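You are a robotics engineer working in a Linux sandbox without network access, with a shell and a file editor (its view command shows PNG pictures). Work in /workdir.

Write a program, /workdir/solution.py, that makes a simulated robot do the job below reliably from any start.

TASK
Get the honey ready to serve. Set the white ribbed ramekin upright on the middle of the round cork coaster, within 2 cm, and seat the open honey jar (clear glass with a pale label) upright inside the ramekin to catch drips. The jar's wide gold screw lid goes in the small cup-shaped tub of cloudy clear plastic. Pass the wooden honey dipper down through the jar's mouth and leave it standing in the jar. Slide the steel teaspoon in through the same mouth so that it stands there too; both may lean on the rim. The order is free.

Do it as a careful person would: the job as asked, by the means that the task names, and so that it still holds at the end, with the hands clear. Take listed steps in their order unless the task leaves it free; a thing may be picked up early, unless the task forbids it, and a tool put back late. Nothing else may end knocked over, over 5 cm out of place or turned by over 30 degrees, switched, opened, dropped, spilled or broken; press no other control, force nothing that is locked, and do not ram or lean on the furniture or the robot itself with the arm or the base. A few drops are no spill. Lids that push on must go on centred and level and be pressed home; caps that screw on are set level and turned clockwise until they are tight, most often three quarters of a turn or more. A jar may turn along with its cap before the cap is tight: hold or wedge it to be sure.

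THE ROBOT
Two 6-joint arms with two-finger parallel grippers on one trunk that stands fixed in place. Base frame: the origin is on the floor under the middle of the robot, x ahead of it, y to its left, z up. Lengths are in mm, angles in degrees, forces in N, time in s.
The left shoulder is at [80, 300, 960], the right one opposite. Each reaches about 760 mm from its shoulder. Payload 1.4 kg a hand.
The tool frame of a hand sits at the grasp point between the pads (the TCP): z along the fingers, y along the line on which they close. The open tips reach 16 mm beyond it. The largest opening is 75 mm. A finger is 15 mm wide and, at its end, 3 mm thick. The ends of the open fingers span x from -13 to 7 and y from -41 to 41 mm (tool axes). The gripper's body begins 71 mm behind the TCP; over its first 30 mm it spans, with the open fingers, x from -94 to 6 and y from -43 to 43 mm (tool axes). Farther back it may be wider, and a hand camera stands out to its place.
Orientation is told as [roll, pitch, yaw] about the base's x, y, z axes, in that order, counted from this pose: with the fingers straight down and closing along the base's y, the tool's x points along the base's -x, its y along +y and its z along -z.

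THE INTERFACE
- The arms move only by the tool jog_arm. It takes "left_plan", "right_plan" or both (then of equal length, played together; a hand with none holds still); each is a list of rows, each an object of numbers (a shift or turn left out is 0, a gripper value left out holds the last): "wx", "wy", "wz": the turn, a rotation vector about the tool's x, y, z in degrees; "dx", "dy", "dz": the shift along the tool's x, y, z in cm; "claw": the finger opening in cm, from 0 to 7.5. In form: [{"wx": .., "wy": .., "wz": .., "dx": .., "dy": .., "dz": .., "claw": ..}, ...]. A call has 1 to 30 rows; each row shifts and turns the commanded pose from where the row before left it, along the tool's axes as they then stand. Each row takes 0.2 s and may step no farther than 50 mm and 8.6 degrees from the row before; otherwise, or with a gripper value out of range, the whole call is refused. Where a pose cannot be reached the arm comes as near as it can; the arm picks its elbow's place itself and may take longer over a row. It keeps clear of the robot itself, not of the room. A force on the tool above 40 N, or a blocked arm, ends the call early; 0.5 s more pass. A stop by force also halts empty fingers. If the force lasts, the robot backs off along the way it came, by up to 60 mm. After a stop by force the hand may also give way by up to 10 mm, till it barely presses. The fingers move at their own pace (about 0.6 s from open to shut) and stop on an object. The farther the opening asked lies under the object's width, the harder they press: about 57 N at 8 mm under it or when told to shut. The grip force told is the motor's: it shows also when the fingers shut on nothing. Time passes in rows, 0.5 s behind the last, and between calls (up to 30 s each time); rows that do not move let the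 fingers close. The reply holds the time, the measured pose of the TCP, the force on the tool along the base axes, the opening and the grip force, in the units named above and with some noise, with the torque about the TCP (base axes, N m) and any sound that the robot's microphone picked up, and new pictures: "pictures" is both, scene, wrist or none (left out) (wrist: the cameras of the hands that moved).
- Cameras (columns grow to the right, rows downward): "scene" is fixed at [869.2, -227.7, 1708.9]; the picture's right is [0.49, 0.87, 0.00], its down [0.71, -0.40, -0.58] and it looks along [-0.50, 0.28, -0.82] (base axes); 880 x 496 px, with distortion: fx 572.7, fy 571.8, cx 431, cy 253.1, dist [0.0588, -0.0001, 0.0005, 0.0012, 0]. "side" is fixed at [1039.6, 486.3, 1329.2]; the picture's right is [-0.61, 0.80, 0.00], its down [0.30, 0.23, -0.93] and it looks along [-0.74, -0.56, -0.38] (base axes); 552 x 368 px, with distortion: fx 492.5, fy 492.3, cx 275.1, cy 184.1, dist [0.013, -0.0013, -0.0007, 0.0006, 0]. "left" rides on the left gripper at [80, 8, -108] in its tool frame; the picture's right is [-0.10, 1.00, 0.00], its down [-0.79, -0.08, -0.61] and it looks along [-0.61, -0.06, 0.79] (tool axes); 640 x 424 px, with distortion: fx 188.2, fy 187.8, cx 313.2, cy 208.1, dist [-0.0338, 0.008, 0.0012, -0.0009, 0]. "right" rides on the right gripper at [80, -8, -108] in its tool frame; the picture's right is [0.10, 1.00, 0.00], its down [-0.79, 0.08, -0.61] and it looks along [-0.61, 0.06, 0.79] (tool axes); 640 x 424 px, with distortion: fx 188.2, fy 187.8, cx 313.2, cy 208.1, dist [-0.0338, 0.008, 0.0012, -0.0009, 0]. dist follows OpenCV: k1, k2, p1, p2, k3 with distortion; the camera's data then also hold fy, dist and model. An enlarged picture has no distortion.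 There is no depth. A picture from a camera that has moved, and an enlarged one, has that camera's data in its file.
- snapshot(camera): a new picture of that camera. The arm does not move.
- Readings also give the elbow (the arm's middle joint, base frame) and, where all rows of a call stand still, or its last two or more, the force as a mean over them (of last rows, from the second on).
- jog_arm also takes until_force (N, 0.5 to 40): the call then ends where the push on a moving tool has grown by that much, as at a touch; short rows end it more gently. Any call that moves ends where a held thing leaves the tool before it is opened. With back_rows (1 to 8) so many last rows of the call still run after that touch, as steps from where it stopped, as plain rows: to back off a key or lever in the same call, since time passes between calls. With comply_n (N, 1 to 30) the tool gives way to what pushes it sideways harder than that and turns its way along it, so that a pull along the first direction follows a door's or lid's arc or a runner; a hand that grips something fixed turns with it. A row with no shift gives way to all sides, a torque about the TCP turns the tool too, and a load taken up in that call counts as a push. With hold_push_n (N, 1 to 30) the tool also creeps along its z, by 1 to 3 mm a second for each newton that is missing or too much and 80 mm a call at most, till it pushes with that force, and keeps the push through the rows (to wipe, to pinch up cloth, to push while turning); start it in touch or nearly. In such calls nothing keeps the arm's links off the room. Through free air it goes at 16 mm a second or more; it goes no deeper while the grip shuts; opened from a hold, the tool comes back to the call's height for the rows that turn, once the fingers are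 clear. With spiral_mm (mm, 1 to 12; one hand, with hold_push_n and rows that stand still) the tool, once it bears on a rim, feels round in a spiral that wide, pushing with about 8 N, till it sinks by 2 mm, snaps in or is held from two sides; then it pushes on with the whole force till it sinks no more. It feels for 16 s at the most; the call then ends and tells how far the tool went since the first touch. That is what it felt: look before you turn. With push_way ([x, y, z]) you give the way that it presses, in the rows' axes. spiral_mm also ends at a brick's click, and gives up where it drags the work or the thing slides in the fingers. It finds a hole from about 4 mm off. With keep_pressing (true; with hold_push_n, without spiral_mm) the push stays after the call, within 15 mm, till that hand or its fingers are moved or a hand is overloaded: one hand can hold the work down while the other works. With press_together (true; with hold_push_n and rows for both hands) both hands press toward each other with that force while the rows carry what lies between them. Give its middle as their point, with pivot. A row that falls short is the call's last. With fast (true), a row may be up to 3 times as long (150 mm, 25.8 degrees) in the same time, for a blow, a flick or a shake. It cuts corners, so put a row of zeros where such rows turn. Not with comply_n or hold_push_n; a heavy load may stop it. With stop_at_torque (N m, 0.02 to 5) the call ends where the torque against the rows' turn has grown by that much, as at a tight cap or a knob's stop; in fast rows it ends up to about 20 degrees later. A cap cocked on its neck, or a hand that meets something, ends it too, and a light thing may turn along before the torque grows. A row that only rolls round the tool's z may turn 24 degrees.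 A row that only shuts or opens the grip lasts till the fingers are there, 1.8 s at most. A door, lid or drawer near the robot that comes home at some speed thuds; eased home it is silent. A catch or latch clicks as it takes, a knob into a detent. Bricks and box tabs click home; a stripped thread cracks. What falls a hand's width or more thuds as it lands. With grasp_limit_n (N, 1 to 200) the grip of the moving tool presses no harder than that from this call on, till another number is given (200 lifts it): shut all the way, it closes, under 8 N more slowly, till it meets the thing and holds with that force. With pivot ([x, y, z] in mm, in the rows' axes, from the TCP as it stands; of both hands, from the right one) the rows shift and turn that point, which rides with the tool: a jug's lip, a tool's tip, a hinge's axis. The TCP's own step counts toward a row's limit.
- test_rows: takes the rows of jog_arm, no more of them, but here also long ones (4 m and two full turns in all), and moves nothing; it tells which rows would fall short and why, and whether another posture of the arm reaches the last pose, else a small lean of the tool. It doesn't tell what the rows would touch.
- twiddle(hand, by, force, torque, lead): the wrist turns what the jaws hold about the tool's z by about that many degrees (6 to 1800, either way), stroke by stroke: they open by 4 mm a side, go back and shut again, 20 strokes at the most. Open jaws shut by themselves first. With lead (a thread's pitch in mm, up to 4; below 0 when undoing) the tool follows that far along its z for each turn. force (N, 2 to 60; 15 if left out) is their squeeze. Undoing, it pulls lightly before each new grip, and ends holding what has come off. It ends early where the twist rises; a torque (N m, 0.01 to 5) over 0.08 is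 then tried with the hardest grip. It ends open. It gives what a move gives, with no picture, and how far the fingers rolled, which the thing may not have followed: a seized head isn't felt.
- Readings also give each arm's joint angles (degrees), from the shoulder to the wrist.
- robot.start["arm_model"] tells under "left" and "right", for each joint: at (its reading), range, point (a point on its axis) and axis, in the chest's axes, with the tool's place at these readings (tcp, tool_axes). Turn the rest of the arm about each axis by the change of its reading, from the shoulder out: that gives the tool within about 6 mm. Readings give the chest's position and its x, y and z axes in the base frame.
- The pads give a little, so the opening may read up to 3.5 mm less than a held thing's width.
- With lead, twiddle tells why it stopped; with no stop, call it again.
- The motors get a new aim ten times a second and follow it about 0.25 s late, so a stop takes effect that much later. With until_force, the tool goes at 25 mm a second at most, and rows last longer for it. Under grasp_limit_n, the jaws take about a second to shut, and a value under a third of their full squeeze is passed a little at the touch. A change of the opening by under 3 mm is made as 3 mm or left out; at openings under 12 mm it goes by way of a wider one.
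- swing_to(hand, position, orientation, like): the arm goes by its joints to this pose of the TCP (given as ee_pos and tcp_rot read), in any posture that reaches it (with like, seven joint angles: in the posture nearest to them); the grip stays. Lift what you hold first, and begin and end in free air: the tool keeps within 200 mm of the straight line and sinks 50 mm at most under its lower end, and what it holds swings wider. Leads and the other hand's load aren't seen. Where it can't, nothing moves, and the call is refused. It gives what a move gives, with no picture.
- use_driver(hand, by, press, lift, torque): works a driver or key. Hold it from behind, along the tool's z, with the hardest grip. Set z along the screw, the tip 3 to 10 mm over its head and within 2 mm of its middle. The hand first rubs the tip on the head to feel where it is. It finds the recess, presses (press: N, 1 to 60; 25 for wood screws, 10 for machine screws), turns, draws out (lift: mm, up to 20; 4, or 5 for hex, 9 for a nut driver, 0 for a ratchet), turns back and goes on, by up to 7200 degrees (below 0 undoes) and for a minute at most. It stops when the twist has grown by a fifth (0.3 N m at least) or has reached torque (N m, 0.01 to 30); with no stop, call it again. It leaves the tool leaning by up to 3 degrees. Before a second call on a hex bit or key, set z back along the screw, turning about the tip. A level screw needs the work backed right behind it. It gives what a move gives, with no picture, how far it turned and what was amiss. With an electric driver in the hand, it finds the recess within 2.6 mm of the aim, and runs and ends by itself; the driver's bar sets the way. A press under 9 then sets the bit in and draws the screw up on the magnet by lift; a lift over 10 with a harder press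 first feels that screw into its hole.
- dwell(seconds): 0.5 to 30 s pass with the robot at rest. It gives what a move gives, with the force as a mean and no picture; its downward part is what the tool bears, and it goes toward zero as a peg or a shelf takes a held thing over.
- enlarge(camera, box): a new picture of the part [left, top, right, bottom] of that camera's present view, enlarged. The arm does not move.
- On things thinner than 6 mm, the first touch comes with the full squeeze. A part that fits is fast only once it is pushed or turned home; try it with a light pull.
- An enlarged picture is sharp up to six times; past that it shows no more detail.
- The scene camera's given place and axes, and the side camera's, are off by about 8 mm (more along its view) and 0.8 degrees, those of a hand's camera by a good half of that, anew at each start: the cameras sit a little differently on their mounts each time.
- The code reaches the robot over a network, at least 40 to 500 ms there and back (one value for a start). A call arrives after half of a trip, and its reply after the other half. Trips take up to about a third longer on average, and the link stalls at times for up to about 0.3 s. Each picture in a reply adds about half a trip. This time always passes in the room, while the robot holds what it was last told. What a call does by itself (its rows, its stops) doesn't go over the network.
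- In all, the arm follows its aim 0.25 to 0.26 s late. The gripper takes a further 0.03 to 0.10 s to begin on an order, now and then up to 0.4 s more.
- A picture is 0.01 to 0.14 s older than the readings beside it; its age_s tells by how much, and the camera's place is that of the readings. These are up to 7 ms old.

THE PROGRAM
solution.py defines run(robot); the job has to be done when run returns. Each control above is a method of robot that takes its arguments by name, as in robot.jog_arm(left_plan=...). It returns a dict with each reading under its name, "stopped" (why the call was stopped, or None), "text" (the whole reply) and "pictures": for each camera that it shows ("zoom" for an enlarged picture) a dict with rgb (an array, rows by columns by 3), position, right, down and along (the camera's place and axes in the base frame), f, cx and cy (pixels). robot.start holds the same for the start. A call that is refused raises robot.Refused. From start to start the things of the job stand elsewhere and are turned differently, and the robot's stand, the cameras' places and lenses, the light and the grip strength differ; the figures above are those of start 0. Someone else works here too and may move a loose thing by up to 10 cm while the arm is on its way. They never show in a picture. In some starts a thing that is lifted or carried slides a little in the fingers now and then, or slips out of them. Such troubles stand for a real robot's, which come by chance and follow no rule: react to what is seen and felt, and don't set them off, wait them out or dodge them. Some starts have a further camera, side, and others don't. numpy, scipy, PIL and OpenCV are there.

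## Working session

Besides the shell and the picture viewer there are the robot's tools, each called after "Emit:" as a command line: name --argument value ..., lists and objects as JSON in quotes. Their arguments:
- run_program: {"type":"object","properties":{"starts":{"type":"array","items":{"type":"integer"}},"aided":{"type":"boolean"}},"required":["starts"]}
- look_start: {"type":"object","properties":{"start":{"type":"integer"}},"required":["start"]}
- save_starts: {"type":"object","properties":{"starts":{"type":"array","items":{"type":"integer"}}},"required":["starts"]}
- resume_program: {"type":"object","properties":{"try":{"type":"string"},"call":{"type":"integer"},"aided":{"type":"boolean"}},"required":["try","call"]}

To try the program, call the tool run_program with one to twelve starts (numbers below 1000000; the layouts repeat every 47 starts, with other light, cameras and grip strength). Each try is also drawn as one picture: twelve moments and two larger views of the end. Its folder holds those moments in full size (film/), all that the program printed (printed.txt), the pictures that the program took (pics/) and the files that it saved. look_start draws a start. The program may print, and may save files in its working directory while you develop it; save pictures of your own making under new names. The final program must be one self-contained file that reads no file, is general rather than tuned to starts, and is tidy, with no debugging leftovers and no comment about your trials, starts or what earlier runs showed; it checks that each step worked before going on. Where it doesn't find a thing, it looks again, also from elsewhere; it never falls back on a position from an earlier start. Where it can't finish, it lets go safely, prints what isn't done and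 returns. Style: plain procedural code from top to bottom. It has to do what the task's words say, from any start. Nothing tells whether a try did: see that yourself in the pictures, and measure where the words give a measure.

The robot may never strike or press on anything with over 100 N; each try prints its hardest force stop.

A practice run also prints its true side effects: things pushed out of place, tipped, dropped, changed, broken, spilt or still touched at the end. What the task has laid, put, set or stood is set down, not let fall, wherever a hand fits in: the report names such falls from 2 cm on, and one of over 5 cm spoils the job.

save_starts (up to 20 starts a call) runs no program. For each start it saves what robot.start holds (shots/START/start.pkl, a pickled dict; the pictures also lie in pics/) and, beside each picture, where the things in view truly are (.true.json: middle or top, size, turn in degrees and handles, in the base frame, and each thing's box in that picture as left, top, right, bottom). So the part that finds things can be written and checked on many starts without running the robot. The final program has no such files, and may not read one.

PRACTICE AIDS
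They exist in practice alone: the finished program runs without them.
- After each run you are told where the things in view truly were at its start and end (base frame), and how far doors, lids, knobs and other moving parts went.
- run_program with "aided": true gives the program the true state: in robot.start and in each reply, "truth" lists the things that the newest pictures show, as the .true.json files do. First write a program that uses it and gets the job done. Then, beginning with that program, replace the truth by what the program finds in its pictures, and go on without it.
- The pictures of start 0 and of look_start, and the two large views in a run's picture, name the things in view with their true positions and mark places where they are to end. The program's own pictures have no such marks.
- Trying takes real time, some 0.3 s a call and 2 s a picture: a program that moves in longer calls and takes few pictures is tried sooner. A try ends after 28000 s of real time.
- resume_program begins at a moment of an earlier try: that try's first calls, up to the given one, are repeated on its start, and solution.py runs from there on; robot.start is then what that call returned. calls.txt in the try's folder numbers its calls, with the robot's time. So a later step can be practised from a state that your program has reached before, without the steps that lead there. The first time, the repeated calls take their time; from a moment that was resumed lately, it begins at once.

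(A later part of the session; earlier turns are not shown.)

```bash
cd /workdir && cat src/g_finding.py src/h_planning.py
```

```text
# ---------------------------------------------------------------- finding the things

# Scores from which a close picture counts as showing a thing; the easiest things come first.
SHOWS = {'coaster': 0.66, 'dipper': 0.55, 'lid': 0.6, 'ramekin': 0.6, 'jar': 0.48, 'spoon': 0.6, 'tub': 0.47}
SHOWS_AT_HOME = {'ramekin': 0.35, 'jar': 0.4, 'lid': 0.3, 'dipper': 0.15, 'spoon': 0.25}
OFF_CENTRE = {'ramekin': 17, 'jar': 9, 'lid': 18, 'dipper': 28, 'spoon': 28}
WORK_LOW, WORK_HIGH = np.array([310.0, -480.0]), np.array([830.0, 520.0])
WORK_AREA = np.array([(x, y, COUNTER + z) for x in (330, 800) for y in (-430, 480) for z in (0, 90)])
HAND_BOX = [150, 20, 480, 238]  # the part of a hand's picture that shows the counter and the fingertips


def fixed_cameras(job):
    return [camera for camera in job.mount if camera not in SIDE]


def spot(view, name, pose, reach):
    """The best (pose, score) for a thing at rest within reach of this pose."""
    if view is None:
        return pose, 0.0
    return likely_places(view, name, pose[:2, 3] - reach, pose[:2, 3] + reach, 2, rise_of(name, pose))[0]


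def sight(view, name, pose, reach):
    """Like spot. A hand's height is not known well, so its camera tells how far away a thing is by the thing's size."""
    if view is None or view['camera'] not in SIDE:
        return spot(view, name, pose, reach)
    fits = []
    for rise in (-12, 0, 12):
        near = spot(view, name, shift(UP * rise) @ pose, reach)[0]
        ray = middle(name, near) - view['pose'][:3, 3]
        about = shift(middle(name, near)) @ hand_pose(heading(ray), angle_between(ray, -UP))
        fits.append(refine([view], name, near, [1.5, 1.5, 0.03 * length(ray), 0, 0, 0], 10, 1, 0.002, about))
    return max(fits, key=lambda fit: fit[1])


def put_on_map(job, name, pose):
    """Notes a thing's new place, which earlier sightings say nothing about."""
    job.places[name] = pose
    job.mark.pop(name, None)


def forget(job, name):
    job.places.pop(name, None)
    job.mark.pop(name, None)
    job.done.discard(name)


def deny(job, name, why):
    """Notes that a hand has not found a thing at its place."""
    job.denied.append((name, job.places[name][:3, 3]))
    forget(job, name)
    raise Mishap(why)


def doubt(job, name, pose, weak):
    """What speaks against a thing being here: another is here, or a hand found none. Weak finds count on known counter only."""
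    taken = clearance(job, np.eye(4), thing_balls(name, pose), (name, 'counter')) < -12
    outside = weak and overhang(job, pose[:3, 3]) > 40
    return taken + outside + 0.08 * sum(other == name and length(place - pose[:3, 3]) < 15 for other, place in job.denied)


def search(job, name, views, weak=False):
    """Looks for a thing all over the counter in these views, and then closely at the likeliest places."""
    places = [(score - doubt(job, name, pose, weak), view, pose)
              for view in views for pose, score in likely_places(view, name, WORK_LOW, WORK_HIGH, 7)]
    best, best_score = None, SHOWS[name] * (0.65 if weak else 1)
    for _, view, pose in sorted((place for place in places if place[0] > 0), key=lambda place: -place[0])[:5]:
        view = take_view(job, view['camera'], surroundings(name, pose, 35))
        pose, score = spot(view, name, pose, 25)
        score -= doubt(job, name, pose, weak)
        if score > best_score:
            best, best_score = (view, name, pose), score
        if best_score > max(SHOWS[name], 0.62):
            break
    if best:
        put_on_map(job, *best[1:])
        note_sighting(job, *best)
    return best is not None


def sight_all(job, view, reach):
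    """Notes where a view shows each thing that is on the map."""
    for name in job.mark:
        pose, score = sight(view, name, job.places[name], reach)
        if score > 0.9 * SHOWS[name]:
            note_sighting(job, view, name, pose)
    if job.sightings:
        calibrate(job)


def look_round(job, hand, target):
    """Has a hand look at a point from three sides: to calibrate the arm, and for things not yet found."""
    views = []
    for yaw, tilt, roll, back in ((0, 45, 0, 240), (-15, 45, -55, 215), (15, 55, 55, 230)):
        for farther in range(0, 200, 30):
            pose = shift(target) @ hand_pose(heading(target - shoulder(hand)) + yaw, tilt + farther / 10) @ spin(Z, roll)
            pose = pose @ shift(-35, 0, -back - farther)
            if joint_room(joint_angles(hand, pose)) > 8 and clearance(job, pose, hand_balls(75)) > 40:
                swing(job, hand, joint_angles(hand, pose))
                views.append(take_view(job, hand, [target], HAND_BOX))
                sight_all(job, views[-1], 30 if sum(s[0] == hand for s in job.sightings) > 3 else 75)
                views[-1]['pose'] = camera_pose(job, hand, views[-1]['q'])
                for name in SHOWS:
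                    if name not in job.places:
                        search(job, name, views[-1:])
                break
    if views:
        measure_fingers(job, hand, views)
    park(job, hand)


def look_at(job, camera, name, reach):
    """Looks closely at a thing at rest and corrects its place. Returns its pose as this camera has it, or None."""
    view = take_view(job, camera, surroundings(name, job.places[name], reach + 10))
    seen, score = sight(view, name, job.places[name], reach)
    if score < (0.75 if camera in SIDE else 0.62) * SHOWS[name]:
        return None
    if length((seen - job.places[name])[:2, 3]) > (28 if camera in SIDE else 8):
        put_on_map(job, name, at_rest(name, seen))
    if camera in SIDE or name not in job.mark:
        job.places[name] = at_rest(name, seen)
        note_sighting(job, view, name, seen)
        calibrate(job)
        seen = camera_pose(job, camera, view['q']) @ inverse(view['pose']) @ seen
    return shift(UP * rise_of(name, seen)) @ at_rest(name, seen)


def set_right(job, view, names):
    """The camera pose from which these things would be where the view shows them, and how well they show (about 1)."""
    about = shift(middle(names[0], job.places[names[0]]) - view['pose'][:3, 3]) @ view['pose']

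    def score(v, blur):
        moved = about @ twist(v) @ inverse(about)
        return np.mean([match(view, name, moved @ job.places[name], blur) / SHOWS[name] for name in names], axis=0)

    reach = 8 if view['camera'] in SIDE else 4
    best = climb(score, np.array([reach, reach, 0, 0, 0, 0.7]) + 1e-6, 10, 2)
    return about @ inverse(about @ twist(best)) @ view['pose'], score(best, 0.5)


def views_at_seat(job, name, pose, busy=None):
    """Views of a thing at or over its destination, each set right by where it shows the destination."""
    seat, views, missed = INTO[name], [], 0
    place = job.places[seat]
    for camera in job.mount:
        view = camera != busy and take_view(job, camera, np.concatenate([surroundings(name, pose, 40), surroundings(seat, place, 40)]))
        if view:
            rest = without(view, name, pose)
            eye, score = set_right(job, rest, beneath(name))
            if score > 0.4:
                views.append({**view, 'pose': eye})
            else:
                missed += share(rest, 'clear', np.eye(4), thing_balls(seat, place)[:, :3]) > 0.6
    if busy and missed and not views:
        raise Mishap(f'the {seat} is no longer where it was')
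    return views


def standing_poses(jar, name):
    """The ways in which a utensil can stand in the jar."""
    radii, rim, tip = ((8, 16, 23, 29), 22, spin(Y, 3.5) @ shift(4.2, 0, 0)) if name == 'spoon' else ((7, 14, 21), 20, np.eye(4))
    feet = [(0, 0)] + [(r * np.cos(a), r * np.sin(a)) for r in radii for a in np.arange(0, 2 * np.pi, 7.5 / r)]
    foot, side = np.array(feet)[:, None], np.radians(np.arange(0, 360, 8))[:, None]
    across = rim * np.hstack([np.cos(side), np.sin(side)]) - foot
    poses = shift(foot[..., 0], foot[..., 1], FLOOR['jar'] + 1) @ spin(Z, heading(across))
    poses = poses @ spin(Y, 180 + np.degrees(np.arctan2(length(across), 90)))
    poses = poses[..., None, :, :] @ spin(Z, np.arange(0, 360, 45 if name == 'spoon' else 360))
    return (jar @ poses @ tip @ shift(0, 0, -70)).reshape(-1, 4, 4)


def see_at_home(job, name, busy):
    """The pose at its destination that fits a thing best, and its score."""
    seat = job.places[INTO[name]]
    pose = shift(UP * FLOOR[INTO[name]]) @ seat @ (shift(UP * 70) @ spin(Y, 180) if name in UTENSILS else np.eye(4))
    views = views_at_seat(job, name, pose, busy)
    if not views:
        return pose, 0.0
    if name not in UTENSILS:
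        spread = {'ramekin': [6, 6, 0, 0, 0, 0], 'jar': [3, 3, 0, 0, 0, 0], 'lid': [3, 3, 6, 10, 10, 0]}[name]
        return refine(views, name, pose, spread, 10, 3, 0.004)
    for other in job.done & {'ramekin', 'dipper'} if name == 'spoon' else ():  # their edges could be taken for its own
        views = [without(view, other, job.places[other]) for view in views]
    poses = standing_poses(seat, name)
    pose = poses[sum(match(view, name, poses, 1.5) for view in views).argmax()]
    pose = refine(views, name, pose, [2, 2, 1, 2, 2, 8], 10, 3, 0.004)[0]
    return pose, np.mean([match(view, name, pose) for view in views])


def is_ready(job, name):
    """Whether a thing's destination is in its own final place."""
    return name in INTO and INTO[name] in (job.done if INTO[name] in INTO else job.places)


def is_home(job, name, busy=None):
    """Whether the cameras show a thing at its destination; if so, the map gets its pose there."""
    if not is_ready(job, name):
        return False
    pose, score = see_at_home(job, name, busy)
    if score < SHOWS_AT_HOME[name] or length((middle(name, pose) - job.places[INTO[name]][:3, 3])[:2]) > OFF_CENTRE[name]:
        return False
    put_on_map(job, name, pose)
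    return True


# ---------------------------------------------------------------- planning grasps

# For each thing: the opening to take it with, the grip force and the opening read when it is held.
OPENING = {'ramekin': 34, 'jar': 75, 'lid': 75, 'dipper': 28, 'spoon': 26}
GRIP_FORCE = {'ramekin': 50, 'jar': 40, 'lid': 22, 'dipper': 35, 'spoon': 35}
HELD_WIDTH = {'ramekin': (3, 11), 'jar': (47, 59), 'lid': (54, 63), 'dipper': (3, 12), 'spoon': (1, 11)}
HOVER = {'ramekin': 22, 'jar': 50, 'lid': 10, 'dipper': 106, 'spoon': 106}  # height above its goal to come in at
# Places on a handle: x, z, how far beyond the grasp point it then lies, and the sideways lean that the grip bears.
HANDLE = {'dipper': [(0, -45, 11, 10), (0, 5, 8, 14)], 'spoon': [(3.5, -45, 12, 2.7), (-1.5, -15, 8, 12), (-6, 12, 4, 9)]}
LIFT, BACK = 25, 55
NO_WAY = 1e4


def tip_drop(tilt):
    """How far the fingertips reach below the grasp point."""
    return 16 * np.cos(np.radians(tilt)) + 6 * np.sin(np.radians(tilt))


def grasps(name):
    """Tool poses, in a thing's own frame, to take it by, and what each costs."""
    if name == 'ramekin':  # by its wall
        found = [(shift(0, y, 39) @ hand_pose(0, tilt), ((tilt - 45) / 10) ** 2) for y in (-41, 41) for tilt in range(33, 61, 3)]
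    elif name == 'jar':  # by its neck
        found = [(shift(0, 0, 79 + tip_drop(tilt)) @ hand_pose(0, tilt), ((tilt - 58) / 12) ** 2) for tilt in range(44, 80, 4)]
    elif name == 'lid':  # across its sides
        found = [(shift(-6, 0, 2 + tip_drop(tilt)) @ hand_pose(0, tilt), ((tilt - 38) / 12) ** 2) for tilt in range(20, 50, 4)]
    else:  # by the handle, with the fingertips
        found = [(shift(x, 0, z) @ spin(Z, roll) @ spin(Y, 90 + lean) @ spin(Z, flip) @ shift(0, 0, -deep),
                  (roll / bearable) ** 2 + (lean / 20) ** 2 + (z > -40))
                 for x, z, deep, bearable in HANDLE[name]
                 for roll in (-34, -24, -16, -8, -4, 0, 4, 8, 16, 24, 34) if abs(roll) < 3 * bearable
                 for lean in range(-40, 41, 10) for flip in (0, 180)]
    return np.array([pose for pose, _ in found]), np.array([cost for _, cost in found])


def turned(pose):
    """A round thing's pose in all its turns."""
    return pose[..., None, :, :] @ spin(Z, np.arange(0, 360, 6.0))


def reach_cost(job, hand, name, tools, lift, touching=()):
    """How awkward these tool poses are, with the way up from them and the way back."""
    poses = np.stack([tools, shift(UP * lift) @ tools, tools @ shift(0, 0, -BACK)])
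    q = joint_angles(hand, poses)
    room = joint_room(q).min(0)
    cost = (np.maximum(16 - room, 0) / 5) ** 2 + np.maximum(5 - room, 0) ** 2 + (q[0, ..., 4] / 30) ** 2 + (q[0, ..., 5] / 100) ** 2
    able = room > -4
    if able.any():
        balls = hand_balls(OPENING[name])
        finger_gap = clearance(job, poses[:, able], balls[:-len(BODY)], (name, 'counter', *touching)).min(0)
        body_gap = clearance(job, poses[:, able], BODY, (name,)).min(0)
        cost[able] += (np.maximum(12 - finger_gap, 0) / 5) ** 2 + (np.maximum(28 - body_gap, 0) / 9) ** 2
        cost[able] += 3 * np.maximum(4 - finger_gap, 0) ** 2 + 3 * np.maximum(10 - body_gap, 0) ** 2
    return cost + NO_WAY * (~able | (cost > 120))


def goals(job, name, hand):
    """Poses in which a hand could let a thing go at its destination, and what each costs."""
    seat = job.places[INTO[name]][:3, 3]
    if name == 'lid':  # the fingers are too wide for the tub and stay just above its rim
        tilts = np.array([0, 8, 16, 24, 32])
        poses = turned(shift(seat + UP * (HEIGHT['tub'] + 9)))[:, None] @ spin(Y, -tilts)
        return poses.reshape(-1, 4, 4), np.tile((tilts / 12) ** 2, len(poses))
    seat = shift(seat + UP * FLOOR[INTO[name]])
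    if name not in UTENSILS:
        return turned(seat), np.zeros(len(turned(seat)))
    toward = heading(seat[:3, 3] - shoulder(hand))
    if name == 'dipper':  # head to one side and handle to the other, as the spoon's hand will come at it
        other = 'left' if job.places.get('spoon', seat)[1, 3] > 0 else 'right'
        toward = heading(seat[:3, 3] - shoulder(other)) - 90 * SIDE[other]
    leans = np.array([8, 14, 20] if name == 'dipper' else [0, 6])
    poses = turned(seat @ spin(Z, toward) @ shift(leans, 0, 0) @ spin(Y, 180 - leans) @ shift(0, 0, -70))
    return poses.reshape(-1, 4, 4), np.repeat(((leans - leans.mean()) / 6) ** 2, poses.shape[1])


def goal_cost(job, hand, name, poses, held):
    """Cost of bringing a thing, held by these grasps, to these poses at its destination."""
    return reach_cost(job, hand, name, poses[:, None] @ held, HOVER[name], () if name in UTENSILS else (INTO[name],))


def ways_to_take(job, name, starts):
    """Cost of taking a thing straight to its destination, for each hand, start and grasp."""
    held, dislike = grasps(name)
    costs = []
    for hand in SIDE:
        poses, extra = goals(job, name, hand)
        onward = (goal_cost(job, hand, name, poses, held) + extra[:, None]).min(0) + dislike
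        cost = np.full((len(starts), len(held)), NO_WAY)
        useful = onward < NO_WAY
        cost[:, useful] = reach_cost(job, hand, name, starts[:, None] @ held[useful], LIFT) + onward[useful]
        costs.append(cost)
    return np.array(costs)


def free_places(job, name):
    """Poses in which a thing could be put down on bare counter, among the things as they first stood."""
    x, y = (a.ravel() for a in np.meshgrid(np.arange(WORK_LOW[0], WORK_HIGH[0], 30), np.arange(WORK_LOW[1], WORK_HIGH[1], 30)))
    poses = on_counter(name, x[:, None], y[:, None], np.arange(0, 360, 20.0) if name in UTENSILS else 0).reshape(-1, 4, 4)
    balls = thing_balls(name, np.eye(4))
    gap = np.minimum(clearance(job, poses, balls, (name, 'counter')), 45)
    keep = (overhang(job, apply(poses, balls[:, :3])).max(-1) < 0) & (gap > 20)
    poses, gap = poses[keep], gap[keep]
    floor = ([[7, y, z] for y in (-25, 0, 25) for z in range(-80, 81, 20)] if name in UTENSILS else
             [[r * np.cos(a), r * np.sin(a), 0] for r in (20, 40, 60) for a in np.arange(12) * np.pi / 6])
    bare = np.max([sample(view['bare'], *pixels(view, poses, floor)) for view in job.overviews], axis=0).mean(-1)
    here = length(poses[:, :3, 3] - job.places[name][:3, 3])
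    return poses[bare > 0.85], (((45 - gap) / 12) ** 2 + 20 * (1 - bare) + here / 200)[bare > 0.85]


def plan(job, name):
    """The best way to move a thing on: to its destination, or else to where it can be taken better."""
    held, dislike = grasps(name)
    starts = job.places[name][None] if name in UTENSILS else turned(job.places[name])
    cost = ways_to_take(job, name, starts)
    stop = None
    if cost.min() > 9:
        stops, extra = free_places(job, name)
        stops = stops[:, None] if name in UTENSILS else turned(stops)
        onward = ways_to_take(job, name, stops.reshape(-1, 4, 4)).min((0, 2)).reshape(stops.shape[:2]).min(1) + extra
        if onward.min(initial=NO_WAY) < NO_WAY:  # a place from which it has to be moved once more is better than none
            onward = np.minimum(onward, extra + np.min([length(stops[:, 0, :3, 3] - shoulder(hand)) for hand in SIDE], axis=0) / 10)
        order, count = np.argsort(onward), 70 if name in UTENSILS else 8
        best = np.concatenate([order[:count], order[count::len(order) // count + 1]])
        stops, onward = stops[best].reshape(-1, 4, 4), np.repeat(onward[best], stops.shape[1])
        put = np.array([reach_cost(job, hand, name, stops[:, None] @ held, LIFT) + 2 * onward[:, None] for hand in SIDE])
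        take = np.array([reach_cost(job, hand, name, starts[:, None] @ held, LIFT) for hand in SIDE])
        via = take + put.min(1, keepdims=True, initial=NO_WAY) + dislike
        if via.min() < min(2 * cost.min() - 10, NO_WAY):
            cost = via
            h, _, g = np.unravel_index(cost.argmin(), cost.shape)
            stop = stops[put[h, :, g].argmin()]
    h, s, g = np.unravel_index(cost.argmin(), cost.shape)
    return SimpleNamespace(name=name, hand=list(SIDE)[h], grasp=inverse(job.places[name]) @ starts[s] @ held[g],
                           held=held[g], stop=stop, cost=cost.min())
```

```bash
cd /workdir && cat src/i_handling.py src/j_job.py dev.py mk.sh
```

```text
# ---------------------------------------------------------------- picking up and putting down

NOSE = {name: [0, 0, 60 * (name in UTENSILS), 1] for name in INTO}  # the part that goes in first
JAR_INSIDE = np.array([(4, 32), (62, 32), (78, 25.5), (84, 24), (96, 24), (99, 60)]).T  # height and radius
UTENSIL_BALLS = {
    'dipper': np.array([(0, 0, z, r) for r, z in WALLS['dipper'][:-2]] + [(0, 0, z, 4) for z in (-46, -14, 3)]),
    'spoon': np.array([(x, side * r, z, 1) for x, (r, z) in zip(SPOON_ARCH, WALLS['spoon']) for side in (-1, 1)]
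                      + [(2, 0, 38, 4), (3, 0, 48, 4), (1, 0, 58, 4)]),
}


def holds(job, hand):
    return job.held is not None and HELD_WIDTH[job.held][0] < job.reply[hand + '_width'] < HELD_WIDTH[job.held][1]


def tip_height(pose, opening):
    """Height of the lowest fingertip corner above the counter."""
    return apply(pose, np.array([(x, y * opening / 2, 16) for x in (-8, 6) for y in (-1, 1)]))[:, 2].min() - COUNTER


def see_in_hand(job, hand):
    """Makes sure that the thing is still held; the hand's own camera tells how a utensil sits in the fingers."""
    if not holds(job, hand):
        raise Mishap(f'the {job.held} is not in the fingers')
    if job.held in UTENSILS:
        pose = tool(job, hand)
        view, pinch = take_view(job, hand, surroundings(job.held, pose @ job.in_hand, 40)), pose @ shift(FINGERTIPS)
        flipped = job.held == 'spoon' and job.reply[hand + '_width'] < 3.2 and abs(job.in_hand[1, Y]) > 0.7
        rolls = twist(np.outer([-90, 90] if flipped else [0], [0, 0, 0, *job.in_hand[:3, Z]]))
        slips = spin(Y, np.arange(-90, 91, 3.0))[:, None] @ shift(np.arange(-20, 21, 4.0)[:, None] * job.in_hand[:3, Z])
        poses = pinch @ (slips[..., None, :, :] @ rolls).reshape(-1, 4, 4) @ shift(-FINGERTIPS) @ job.in_hand
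        guesses = pose @ job.in_hand, poses[match(view, job.held, poses, 2).argmax()]
        seen, score = max((refine([view], job.held, guess, [4, 1.5, 3, 5, 4, 3], 10, 2, 0.004, pinch) for guess in guesses),
                          key=lambda fit: fit[1])
        if score > 0.6:
            job.in_hand = inverse(pose) @ seen


def sight_target(job, step):
    """Brings the hand up to a thing. Returns the thing's pose as the hand's own camera has it."""
    name, hand, back, place = step.name, step.hand, BACK, job.places[step.name]
    steeper = max(angle_between((place @ step.grasp)[:3, Z], -UP) - 52, 0)  # so that the camera looks down on it
    for _ in range(4):
        travel(job, hand, place @ step.grasp @ spin(Y, steeper) @ shift(0, 0, -back))
        seen = look_at(job, hand, name, 40)
        if seen is None and back > BACK:
            deny(job, name, f'the {name} is no longer where it was')
        if seen is None:
            back += 45
            continue
        moved, place = length((seen - place)[:3, 3]), seen
        if moved > 32:
            raise Mishap(f'the {name} has moved')
        if moved < 10:
            break
    if steeper or back > BACK:
        settle(job, hand, place @ step.grasp @ shift(0, 0, -BACK), 4)
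    return place


def pick_up(job, step):
    name, hand = step.name, step.hand
    set_fingers(job, hand, OPENING[name])
    place = sight_target(job, step)
    goal = place @ step.grasp
    if name in ('ramekin', 'jar'):
        settle(job, hand, goal @ shift(0, 0, -35), 2.5)
        settle(job, hand, goal, 2.0, slack=2.5)
    else:  # flat things are taken with the fingertips on the counter
        goal = shift(UP * (rise_of(name, place) - tip_height(goal, OPENING[name]))) @ goal
        settle(job, hand, shift(UP * 22) @ goal, 1.5, FINGERTIPS)
        height = touch_down(job, hand, goal, FINGERTIPS)
        if height > 10:
            raise Mishap(f'the fingers met something above the {name}')
        place = shift(UP * height) @ place
        if name == 'spoon':  # the tips of a leaning hand rise as they close, and the handle is thin
            set_fingers(job, hand, 14)
            touch_down(job, hand, shift(UP * (height - 2)) @ goal, FINGERTIPS, press=4)
    set_fingers(job, hand, 0, GRIP_FORCE[name])
    job.held, job.taken_at = name, tool(job, hand)
    job.in_hand = inverse(job.taken_at) @ place
    if not holds(job, hand):
        deny(job, name, f'the fingers missed the {name}')
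    settle(job, hand, shift(UP * LIFT) @ job.taken_at, 6)
    see_in_hand(job, hand)


def let_go(job, hand, opening):
    """Eases off, opens the fingers and backs away."""
    glide(job, hand, shift(UP * -3) @ tool(job, hand))
    if job.held in job.places:
        put_on_map(job, job.held, tool(job, hand) @ job.in_hand)
    job.held = None
    for _ in range(3):
        width = set_fingers(job, hand, opening)
        if width > opening - 4:
            break
        set_fingers(job, hand, max(width - 4, 0), 5)  # caught inside a rim
        settle(job, hand, shift(UP * 12) @ tool(job, hand), 5)
    settle(job, hand, tool(job, hand) @ shift(0, 0, -BACK), 10)


def set_down(job, hand, goal):
    """Puts the held thing on the counter, with the hand in this pose."""
    name = job.held
    travel(job, hand, shift(UP * LIFT) @ goal)
    touch_down(job, hand, goal)
    let_go(job, hand, OPENING[name])
    put_on_map(job, name, at_rest(name, job.places[name]))


def line_up(job, hand):
    """Corrects where the held thing hangs from how the other cameras see it over its destination. Returns by how much."""
    name, pose = job.held, tool(job, hand) @ job.in_hand
    views = views_at_seat(job, name, pose, hand)
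    seen, score = refine(views, name, pose, [6, 6, 3, 3, 3, 3], 12, 3, 0.005) if views else (pose, 0)
    if score < 0.25:
        return 0.0
    job.in_hand = inverse(tool(job, hand)) @ seen
    return length((seen - pose)[:3] @ NOSE[name])


def way_in(job, hand):
    """The pose in which to let the held thing go at its destination, and the slope of the way to it."""
    name, held = job.held, inverse(job.in_hand)
    poses, extra = goals(job, name, hand)
    cost = goal_cost(job, hand, name, poses, held[None])[:, 0] + extra
    pose, way = poses[cost.argmin()], UP
    if name in UTENSILS:
        pose, way = way_into_jar(job, hand, pose)
    if goal_cost(job, hand, name, pose[None], held[None]).min() >= NO_WAY:
        raise Mishap(f'the {name} cannot be brought to its place as it is held')
    return pose, way


def way_into_jar(job, hand, pose):
    """A utensil's pose near this one, and the slope of the way to it, that keep it clearest of the glass and the other."""
    name, held = job.held, inverse(job.in_hand)
    tip, balls = shift(pose[:3] @ [0, 0, 70, 1]), UTENSIL_BALLS[name]
    others = ('counter', *(other for other in job.places if other == name or other not in UTENSILS))
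    spread = np.array([10, 10, 0, 4, 4, 15, 6, 6] if name == 'spoon' else [3, 3, 0, 2, 2, 5, 3, 3])

    def path(v):
        return tip @ twist(v[..., :6]) @ inverse(tip) @ pose, pose[:3, Z] / pose[2, Z] + (v[..., [6, 7, 2]] - v[..., :3]) / 70

    def score(v, _):
        end, way = path(v)
        poses = shift(np.linspace(0, 100, 14)[:, None, None] * way) @ end
        p = apply(inverse(job.places['jar']) @ poses, balls[:, :3])
        wall = (np.interp(p[..., 2], *JAR_INSIDE) - length(p[..., :2]) - balls[:, 3]).min((0, 2))
        other = clearance(job, poses, balls, others).min(0)
        awkward = reach_cost(job, hand, name, end @ held, HOVER[name]) % NO_WAY
        return -8 * np.exp(-wall / 3) - 4 * np.exp(-other / 3) - awkward / 5 - 0.1 * length(v / (spread + 1e-6)) ** 2

    return path(climb(score, spread, 10, 2))


def nose_miss(job, hand, pose):
    """How far the held thing's nose is from where it would be in this pose."""
    return (pose - tool(job, hand) @ job.in_hand)[:3] @ NOSE[job.held]


def hover(job, hand, pose):
    """Brings the held thing into a pose just over its destination. Returns whether it has got there."""
    name, planned = job.held, job.in_hand
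    travel(job, hand, shift(UP * 6) @ pose @ inverse(planned))
    see_in_hand(job, hand)
    for _ in range(4):
        if angle_between(planned[:3, Z], job.in_hand[:3, Z]) > 14 and name in UTENSILS:
            return False
        settle(job, hand, pose @ inverse(job.in_hand), 2, job.in_hand[:3] @ NOSE[name])
        if line_up(job, hand) < 3:
            break
    settle(job, hand, pose @ inverse(job.in_hand), 1.2, job.in_hand[:3] @ NOSE[name])
    return length(nose_miss(job, hand, pose)[:2]) < 3.5


def go_down(job, hand, end, way, leeway):
    """Lowers the held thing into its last pose. Returns whether it has got that near; if not, it is lifted again."""
    name = job.held
    goal, nose = end @ inverse(job.in_hand), job.in_hand[:3] @ NOSE[name]
    if name == 'lid':
        settle(job, hand, goal, 1.5, nose, 2.5)
        return holds(job, hand)
    height = touch_down(job, hand, goal, nose, way, -2 if name in UTENSILS else 2)
    see_in_hand(job, hand)
    if height < leeway and length(nose_miss(job, hand, end)) < leeway + 10:
        return True
    glide(job, hand, shift(way * HOVER[name]) @ goal)
    see_in_hand(job, hand)
    return False


def deliver(job, hand):
    """Brings the held thing to its destination and lets it go there."""
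    name = job.held
    for leeway in (16, 19, 25, 35) if name in UTENSILS else (10, 10, 10, 10):
        end, way = way_in(job, hand)
        if hover(job, hand, shift(way * HOVER[name]) @ end) and go_down(job, hand, end, way, leeway):
            let_go(job, hand, OPENING[name])
            job.done.add(name)
            return
        for other in job.done.intersection(UTENSILS):  # it may have been pushed aside
            is_home(job, other, hand)
    raise Mishap(f'the {name} does not go down into its place')


def withdraw(job, hand):
    """Parks a hand. What it still holds goes back to where it was taken from, or else onto whatever lies below."""
    for attempt in range(4):
        try:
            if holds(job, hand) and attempt < 2:
                set_down(job, hand, job.taken_at)
            elif holds(job, hand):
                touch_down(job, hand, shift(UP * (job.taken_at - tool(job, hand))[2, 3]) @ tool(job, hand))
                let_go(job, hand, OPENING[job.held])
            elif job.held:
                forget(job, job.held)
                set_fingers(job, hand, OPENING[job.held])
                job.held = None
            if attempt < 3 and clearance(job, tool(job, hand), hand_balls(job.reply[hand + '_width'])) < 15:
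                glide(job, hand, tool(job, hand) @ shift(0, 0, -BACK))
            return park(job, hand)
        except (Mishap, job.robot.Refused) as mishap:
            print(f'While drawing back: {mishap}.')
            restart_command(job, hand)
    raise Mishap(f'the {hand} arm cannot draw back')


# ---------------------------------------------------------------- the job

ORDER = ('lid', 'ramekin', 'jar', 'dipper', 'spoon')
SECTORS = [(hand, np.array([x, SIDE[hand] * y, COUNTER])) for x, y in ((520, 250), (620, 60), (430, 60)) for hand in SIDE]
MOST_TURNS = 12  # for one thing


def new_job(robot):
    job = SimpleNamespace(robot=robot, reply=robot.start, arm={}, places={}, done=set(), denied=[], overviews=[], known_counter=None,
                          held=None, in_hand=None, taken_at=None, mark={}, marks=[], sightings=[],
                          joint_error={hand: np.zeros(6) for hand in SIDE}, finger_shift={hand: np.zeros(3) for hand in SIDE})
    job.mount = {camera: (inverse(read_pose(robot.start, camera)) if camera in SIDE else np.eye(4)) @ stated_pose(picture)
                 for camera, picture in robot.start['pictures'].items()}
    job.camera_error = {camera: np.zeros(6) for camera in job.mount}
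    return job


def get_ready(job):
    """Draws the arms back, finds the things, and calibrates cameras and arms on them."""
    for hand in SIDE:
        restart_command(job, hand)
        pose = tool(job, hand)
        glide(job, hand, shift(-35, 0, max(COUNTER + 100 - pose[2, 3], 0)) @ pose, 25)
        park(job, hand)
    job.overviews = [take_view(job, camera, WORK_AREA) for camera in fixed_cameras(job)]
    for name in SHOWS:
        search(job, name, job.overviews[:1])
    for view in job.overviews[1:]:
        sight_all(job, view, 30)
    centre = np.mean([pose[:3, 3] for pose in job.places.values()] or [[*(WORK_LOW + WORK_HIGH) / 2, COUNTER]], axis=0)
    for hand in SIDE:
        look_round(job, hand, centre + [0, 30 * SIDE[hand], 0])
    survey(job)


def survey(job):
    """With the arms parked, checks that each thing is where the map has it, and looks for those that are not."""
    job.overviews = [take_view(job, camera, WORK_AREA) for camera in fixed_cameras(job)]
    for name in (*UTENSILS, 'jar', 'ramekin', 'coaster', 'lid', 'tub'):
        if any(name in beneath(other) for other in job.done):
            continue  # it is known by what it bears
        if name in job.done:
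            if is_home(job, name):
                continue
            forget(job, name)
        elif name in job.places and any(look_at(job, camera, name, 25) is not None for camera in fixed_cameras(job)):
            continue
        if not search(job, name, job.overviews) and name not in job.places and is_home(job, name):
            job.done.add(name)
    for hand, target in SECTORS:
        if len(job.places) < len(SHOWS):
            look_round(job, hand, target)
    if job.known_counter is None:
        if not job.places:
            raise Mishap('none of the things is to be seen')
        job.known_counter = ConvexHull(np.concatenate([thing_balls(*thing)[:, :2] for thing in job.places.items()])).equations
    for name in SHOWS:
        if name not in job.places:
            search(job, name, job.overviews, weak=True)


def next_step(job, turns):
    """A plan for the first thing that can be moved on; one that keeps failing waits for the others."""
    for name in sorted(ORDER, key=lambda name: turns[name] // 4):
        if name in job.places and name not in job.done and is_ready(job, name) and turns[name] < MOST_TURNS:
            step = plan(job, name)
            if step.cost < NO_WAY:
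                turns[name] += 1
                return step
    return None


def carry_out(job, step):
    try:
        pick_up(job, step)
        if step.stop is None:
            deliver(job, step.hand)
        else:
            set_down(job, step.hand, step.stop @ step.held)
    except Mishap as mishap:
        print(f'Trying again: {mishap}.')
    withdraw(job, step.hand)


def run(robot):
    job, turns = new_job(robot), dict.fromkeys(ORDER, 0)
    try:
        get_ready(job)
        while step := next_step(job, turns):
            carry_out(job, step)
            survey(job)
    except (Mishap, robot.Refused) as trouble:
        print(f'Giving up: {trouble}.')
    for name in ORDER:
        if name not in job.done:
            print(f'Not done: the {name} is not at the {INTO[name]}.')


# ======== dev wrapper (never part of the final program)
import pickle, time, traceback
np.set_printoptions(precision=1, suppress=True, linewidth=200)
TN={'ramekin':'ramekin','coaster':'coaster','jar':'honey jar','lid':'lid','tub':'clear plastic tub','dipper':'honey dipper','spoon':'teaspoon'}
DEV=SimpleNamespace(f=None,truth={},job=None,n=0,calls=0,views=[],t0=time.time(),depth=0)
def LOG(*a):
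    if DEV.f is None: DEV.f=open('log.txt','w')
    t=DEV.job.reply.get('time_s',0) if DEV.job else 0
    print(f'[{DEV.calls:3d} {t:4.0f}]',*[round(float(x),2) if isinstance(x,(float,np.floating)) else x for x in a],file=DEV.f,flush=True)
def _truth(r):
    for o in r.get('truth') or []:
        for n in TN:
            if o['name']==TN[n] and 'centre' in o and 'size' in o: DEV.truth[n]=o
def TRUE(n): return np.array(DEV.truth[n]['centre']) if n in DEV.truth else np.full(3,np.nan)
def ERR(n,pose): return middle(n,pose)-TRUE(n)
class _Robot:
    def __init__(s,robot): s.r=robot; s.start=robot.start; s.Refused=robot.Refused; _truth(robot.start)
    def __getattr__(s,k):
        def call(**a):
            r=getattr(s.r,k)(**a); DEV.calls+=1; _truth(r)
            if k=='enlarge': DEV.pic=r['pictures']['zoom']
            if 'out of reach' in r.get('text',''): LOG('REACH',[l[-60:] for l in r['text'].split('\n') if 'out of reach' in l])
            if r.get('stopped'): LOG('STOPPED',r['stopped'])
            if 'ound' in r.get('text','') or 'thud' in r.get('text',''): LOG('SOUND',[l for l in r['text'].split('\n') if 'ound' in l or 'thud' in l][:2])
            return r
        return call
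def wrap(name,after=None,before=None):
    f=globals()[name]
    def g(*a,**k):
        if a and isinstance(a[0],SimpleNamespace): DEV.job=a[0]
        b=before(*a,**k) if before else None
        r=f(*a,**k)
        if after:
            try: after(r,b,*a,**k)
            except Exception as e: LOG('logfail',name,repr(e))
        return r
    globals()[name]=g
def _view(r,b,job,camera,points,box=None):
    if r is None: return
    import inspect
    who=[f.function for f in inspect.stack()[2:8] if f.function!='g'][0]
    DEV.views.append(dict(call=DEV.calls,who=who,camera=camera,pose=r['pose'].copy(),q=r['q'],target=np.mean(points,axis=0),
        jpg=cv2.imencode('.png',DEV.pic['rgb'])[1],f=DEV.pic['f'],cx=DEV.pic['cx'],cy=DEV.pic['cy'],clear=np.packbits(r['clear']>0.5),
        places={n:p.copy() for n,p in job.places.items()},held=job.held,in_hand=job.in_hand,tools={h:tool(job,h) for h in SIDE},
        width={h:job.reply[h+'_width'] for h in SIDE},truth=dict(DEV.truth),done=set(job.done)))
wrap('take_view',_view)
def _map(job): return ' '.join(f"{n[:3]}{ERR(n,p)[:2]}" for n,p in job.places.items())
wrap('search',lambda r,b,job,name,views,weak=False:LOG('search',name,weak*'WEAK',views[0]['camera'],r,DEV.spots[-1:],ERR(name,job.places[name]) if r else ''))
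wrap('look_round',lambda r,b,job,hand,t:LOG('look_round',hand,'je',job.joint_error[hand],'fs',job.finger_shift[hand],'n',sum(s[0]==hand for s in job.sightings),_map(job)))
wrap('look_at',lambda r,b,job,camera,name,*a:LOG('look_at',camera,name,DEV.spots[-1],'seen-map',None if r is None else (r-job.places[name])[:3,3],'err',ERR(name,job.places[name])))
wrap('plan',lambda r,b,job,name:LOG('PLAN',name,r.hand,'cost',r.cost,'tilt',angle_between((job.places[name]@r.grasp)[:3,Z],-UP),'held',r.held[:3,3],'stop',None if r.stop is None else r.stop[:2,3]))
wrap('settle',lambda r,b,job,hand,goal,within=1.5,point=(0,0,0),slack=4:LOG(' settle',DEV.calls-b,'miss',shortfall(job,hand,goal,point),'trim',job.arm[hand].trim[1:4]),lambda *a,**k:DEV.calls)
wrap('touch_down',lambda r,b,job,hand,goal,point=(0,0,0),*a,**k:LOG(' touch',DEV.calls-b,'at',r,'miss',shortfall(job,hand,goal,point),'F',np.array(job.reply[hand+'_contact_force'])),lambda *a,**k:DEV.calls)
wrap('set_fingers',lambda r,b,job,hand,o,force=200:LOG(' fingers',o,'->',r,job.reply[hand+'_grip_force']))
def _held(job,hand):
    P=tool(job,hand)@job.in_hand; n=job.held
    return 'err',ERR(n,P),'tilt',angle_between(P[:3,Z],UP),DEV.truth.get(n,{}).get('tilt'),'w',job.reply[hand+'_width']
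DEV.score=0
def _sc(r,b,*a,**k): DEV.score=r[1]
wrap('refine',_sc)
def _spot(r,b,view,name,*a): DEV.spots.append(f'{name[:3]}{r[1]:.2f}')
DEV.spots=[]; wrap('spot',_spot); wrap('sight',_spot)
wrap('see_in_hand',lambda r,b,job,hand:LOG(' in_hand',DEV.score,'change',untwist(inverse(b)@job.in_hand),*_held(job,hand)) if job.held in UTENSILS else None,lambda job,hand:job.in_hand.copy())
def _lu(r,b,job,hand):
    P=tool(job,hand)@job.in_hand; n=job.held
    LOG(' line_up',r,'score',DEV.score,'pre',b,'relerr',ERR(n,P)-ERR(INTO[n],job.places[INTO[n]]),'tilt',angle_between(P[:3,Z],UP),DEV.truth.get(n,{}).get('tilt'))
wrap('line_up',_lu,lambda job,hand:ERR(job.held,tool(job,hand)@job.in_hand)-ERR(INTO[job.held],job.places[INTO[job.held]]))
DEV.seat=[]
wrap('set_right',lambda r,b,job,v,names:DEV.seat.append(f"{v['camera'][:2]} {r[1]:.2f}{(apply(inverse(v['pose']),job.places[names[0]][None,:3,3])-apply(inverse(r[0]),job.places[names[0]][None,:3,3]))[0,:2].round()}"))
wrap('views_at_seat',lambda r,b,job,name,pose,busy=None:LOG('  seat',*DEV.seat),lambda *a,**k:DEV.seat.clear())
wrap('see_at_home',_sc)
wrap('is_home',lambda r,b,job,n,busy=None:LOG('home',n,r,DEV.score,'relerr',ERR(n,job.places[n])-ERR(INTO[n],job.places[INTO[n]]) if r else '','true rel',TRUE(n)-TRUE(INTO[n]),DEV.truth.get(n,{}).get('tilt')))
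_print=print
def print(*a,**k):
    if 'file' not in k: LOG('PRINT',*a)
    _print(*a,**k)
wrap('way_in',lambda r,b,job,hand:LOG(' way_in tip',r[0][:3]@[0,0,70*(job.held in UTENSILS),1]-job.places[INTO[job.held]][:3,3],'axis',r[0][:3,Z]*100,'way',r[1]*100))
DEV.q=[]
wrap('drive',lambda r,b,job,hand,path:DEV.q.append((DEV.calls,hand,job.held,job.arm[hand].aim.copy(),job.arm[hand].lead.copy(),job.arm[hand].trim.copy(),joint_angles(hand,read_pose(job.reply,hand)),len(path))))
def _trim(r,b,job,hand,goal,point,gain):
    if gain==0.5: DEV.steps.append(shortfall(job,hand,goal,point)[:2].round(1).tolist()+[round((tool(job,hand)[2]@[*point,1])-900,1)])
wrap('trim',_trim); DEV.steps=[]
wrap('touch_down',lambda *a,**k:LOG('   steps',str(np.array(DEV.steps).tolist()).replace(',','')),lambda *a,**k:DEV.steps.clear())
_ih=is_home; DEV.fh=set()
def _false(r,b,job):
    if not DEV.truth: return
    for n in ORDER:
        if n not in job.done and n in job.places and is_ready(job,n) and n not in ('lid','ramekin') and (n,'dipper' in job.done) not in DEV.fh:
            DEV.fh.add((n,'dipper' in job.done))
            keep=dict(job.places),dict(job.mark); LOG('falsehome:'); _ih(job,n); job.places,job.mark=keep
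wrap('survey',_false)
_run=run
def run(robot):
    try: _run(_Robot(robot))
    except Exception: LOG(traceback.format_exc()); print('EXC',traceback.format_exc().strip().split('\n')[-1])
    finally:
        LOG('END real',time.time()-DEV.t0,'pics',len(DEV.views)); pickle.dump(DEV.views,open('views.pkl','wb')); pickle.dump(DEV.q,open('q.pkl','wb'))
#!/bin/bash
cd /workdir; if [ "$1" = final ]; then cat src/*.py > solution.py; else cat src/*.py dev.py > solution.py; fi; python -c "import solution"
```

```bash
cd /workdir && ./mk.sh
```

```text
(no output)
```

Emit:
run_program --starts '[18]' --aided true

```text
start 18: the program ran to its end; ended at 927 s after 653 calls; force stops 0; side effects: none; picture: runs/027_start18/film.png
truly, at the start (base frame, mm): ramekin middle [606.0, -205.0, 923.0], turned -138.0 degrees; coaster middle [605.0, -35.0, 903.0], turned 108.0 degrees; honey jar middle [457.0, -16.0, 948.0], turned -7.0 degrees; lid middle [460.0, 110.0, 907.0], turned -90.0 degrees; clear plastic tub middle [583.0, 182.0, 936.0], turned -40.0 degrees; honey dipper middle [482.0, -172.0, 912.0], turned 93.0 degrees; honey jar top [457.0, -16.0, 904.0], turned -7.0 degrees; teaspoon middle [580.0, 315.0, 907.0], turned 134.0 degrees; parsley sprig middle [662.0, -378.0, 909.0], turned 94.0 degrees; parsley sprig middle [712.0, -335.0, 909.0], turned 86.0 degrees
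truly, at the end (base frame, mm): ramekin middle [607.0, -36.0, 929.0], turned -122.0 degrees; coaster middle [605.0, -35.0, 903.0], turned 108.0 degrees; honey jar middle [610.0, -35.0, 962.0], turned -21.0 degrees; lid middle [579.0, 200.0, 916.0], turned -84.0 degrees; clear plastic tub middle [579.0, 200.0, 936.0], turned -46.0 degrees; honey dipper middle [611.0, -24.0, 982.0], turned -102.0 degrees; honey jar top [610.0, -35.0, 918.0], turned -21.0 degrees; teaspoon middle [533.0, 142.0, 907.0], turned 13.0 degrees
Trying again: the ramekin is no longer where it was.
Trying again: the right arm stopped: stopped in row 5 (right hand): the held thing left the tool; the commanded pose is now the measured one.
Trying again: the right arm stopped: stopped in row 5 (right hand): the held thing left the tool; the commanded pose is now the measured one.
Trying again: the spoon is not in the fingers.
Not done: the spoon is not at the jar.
```

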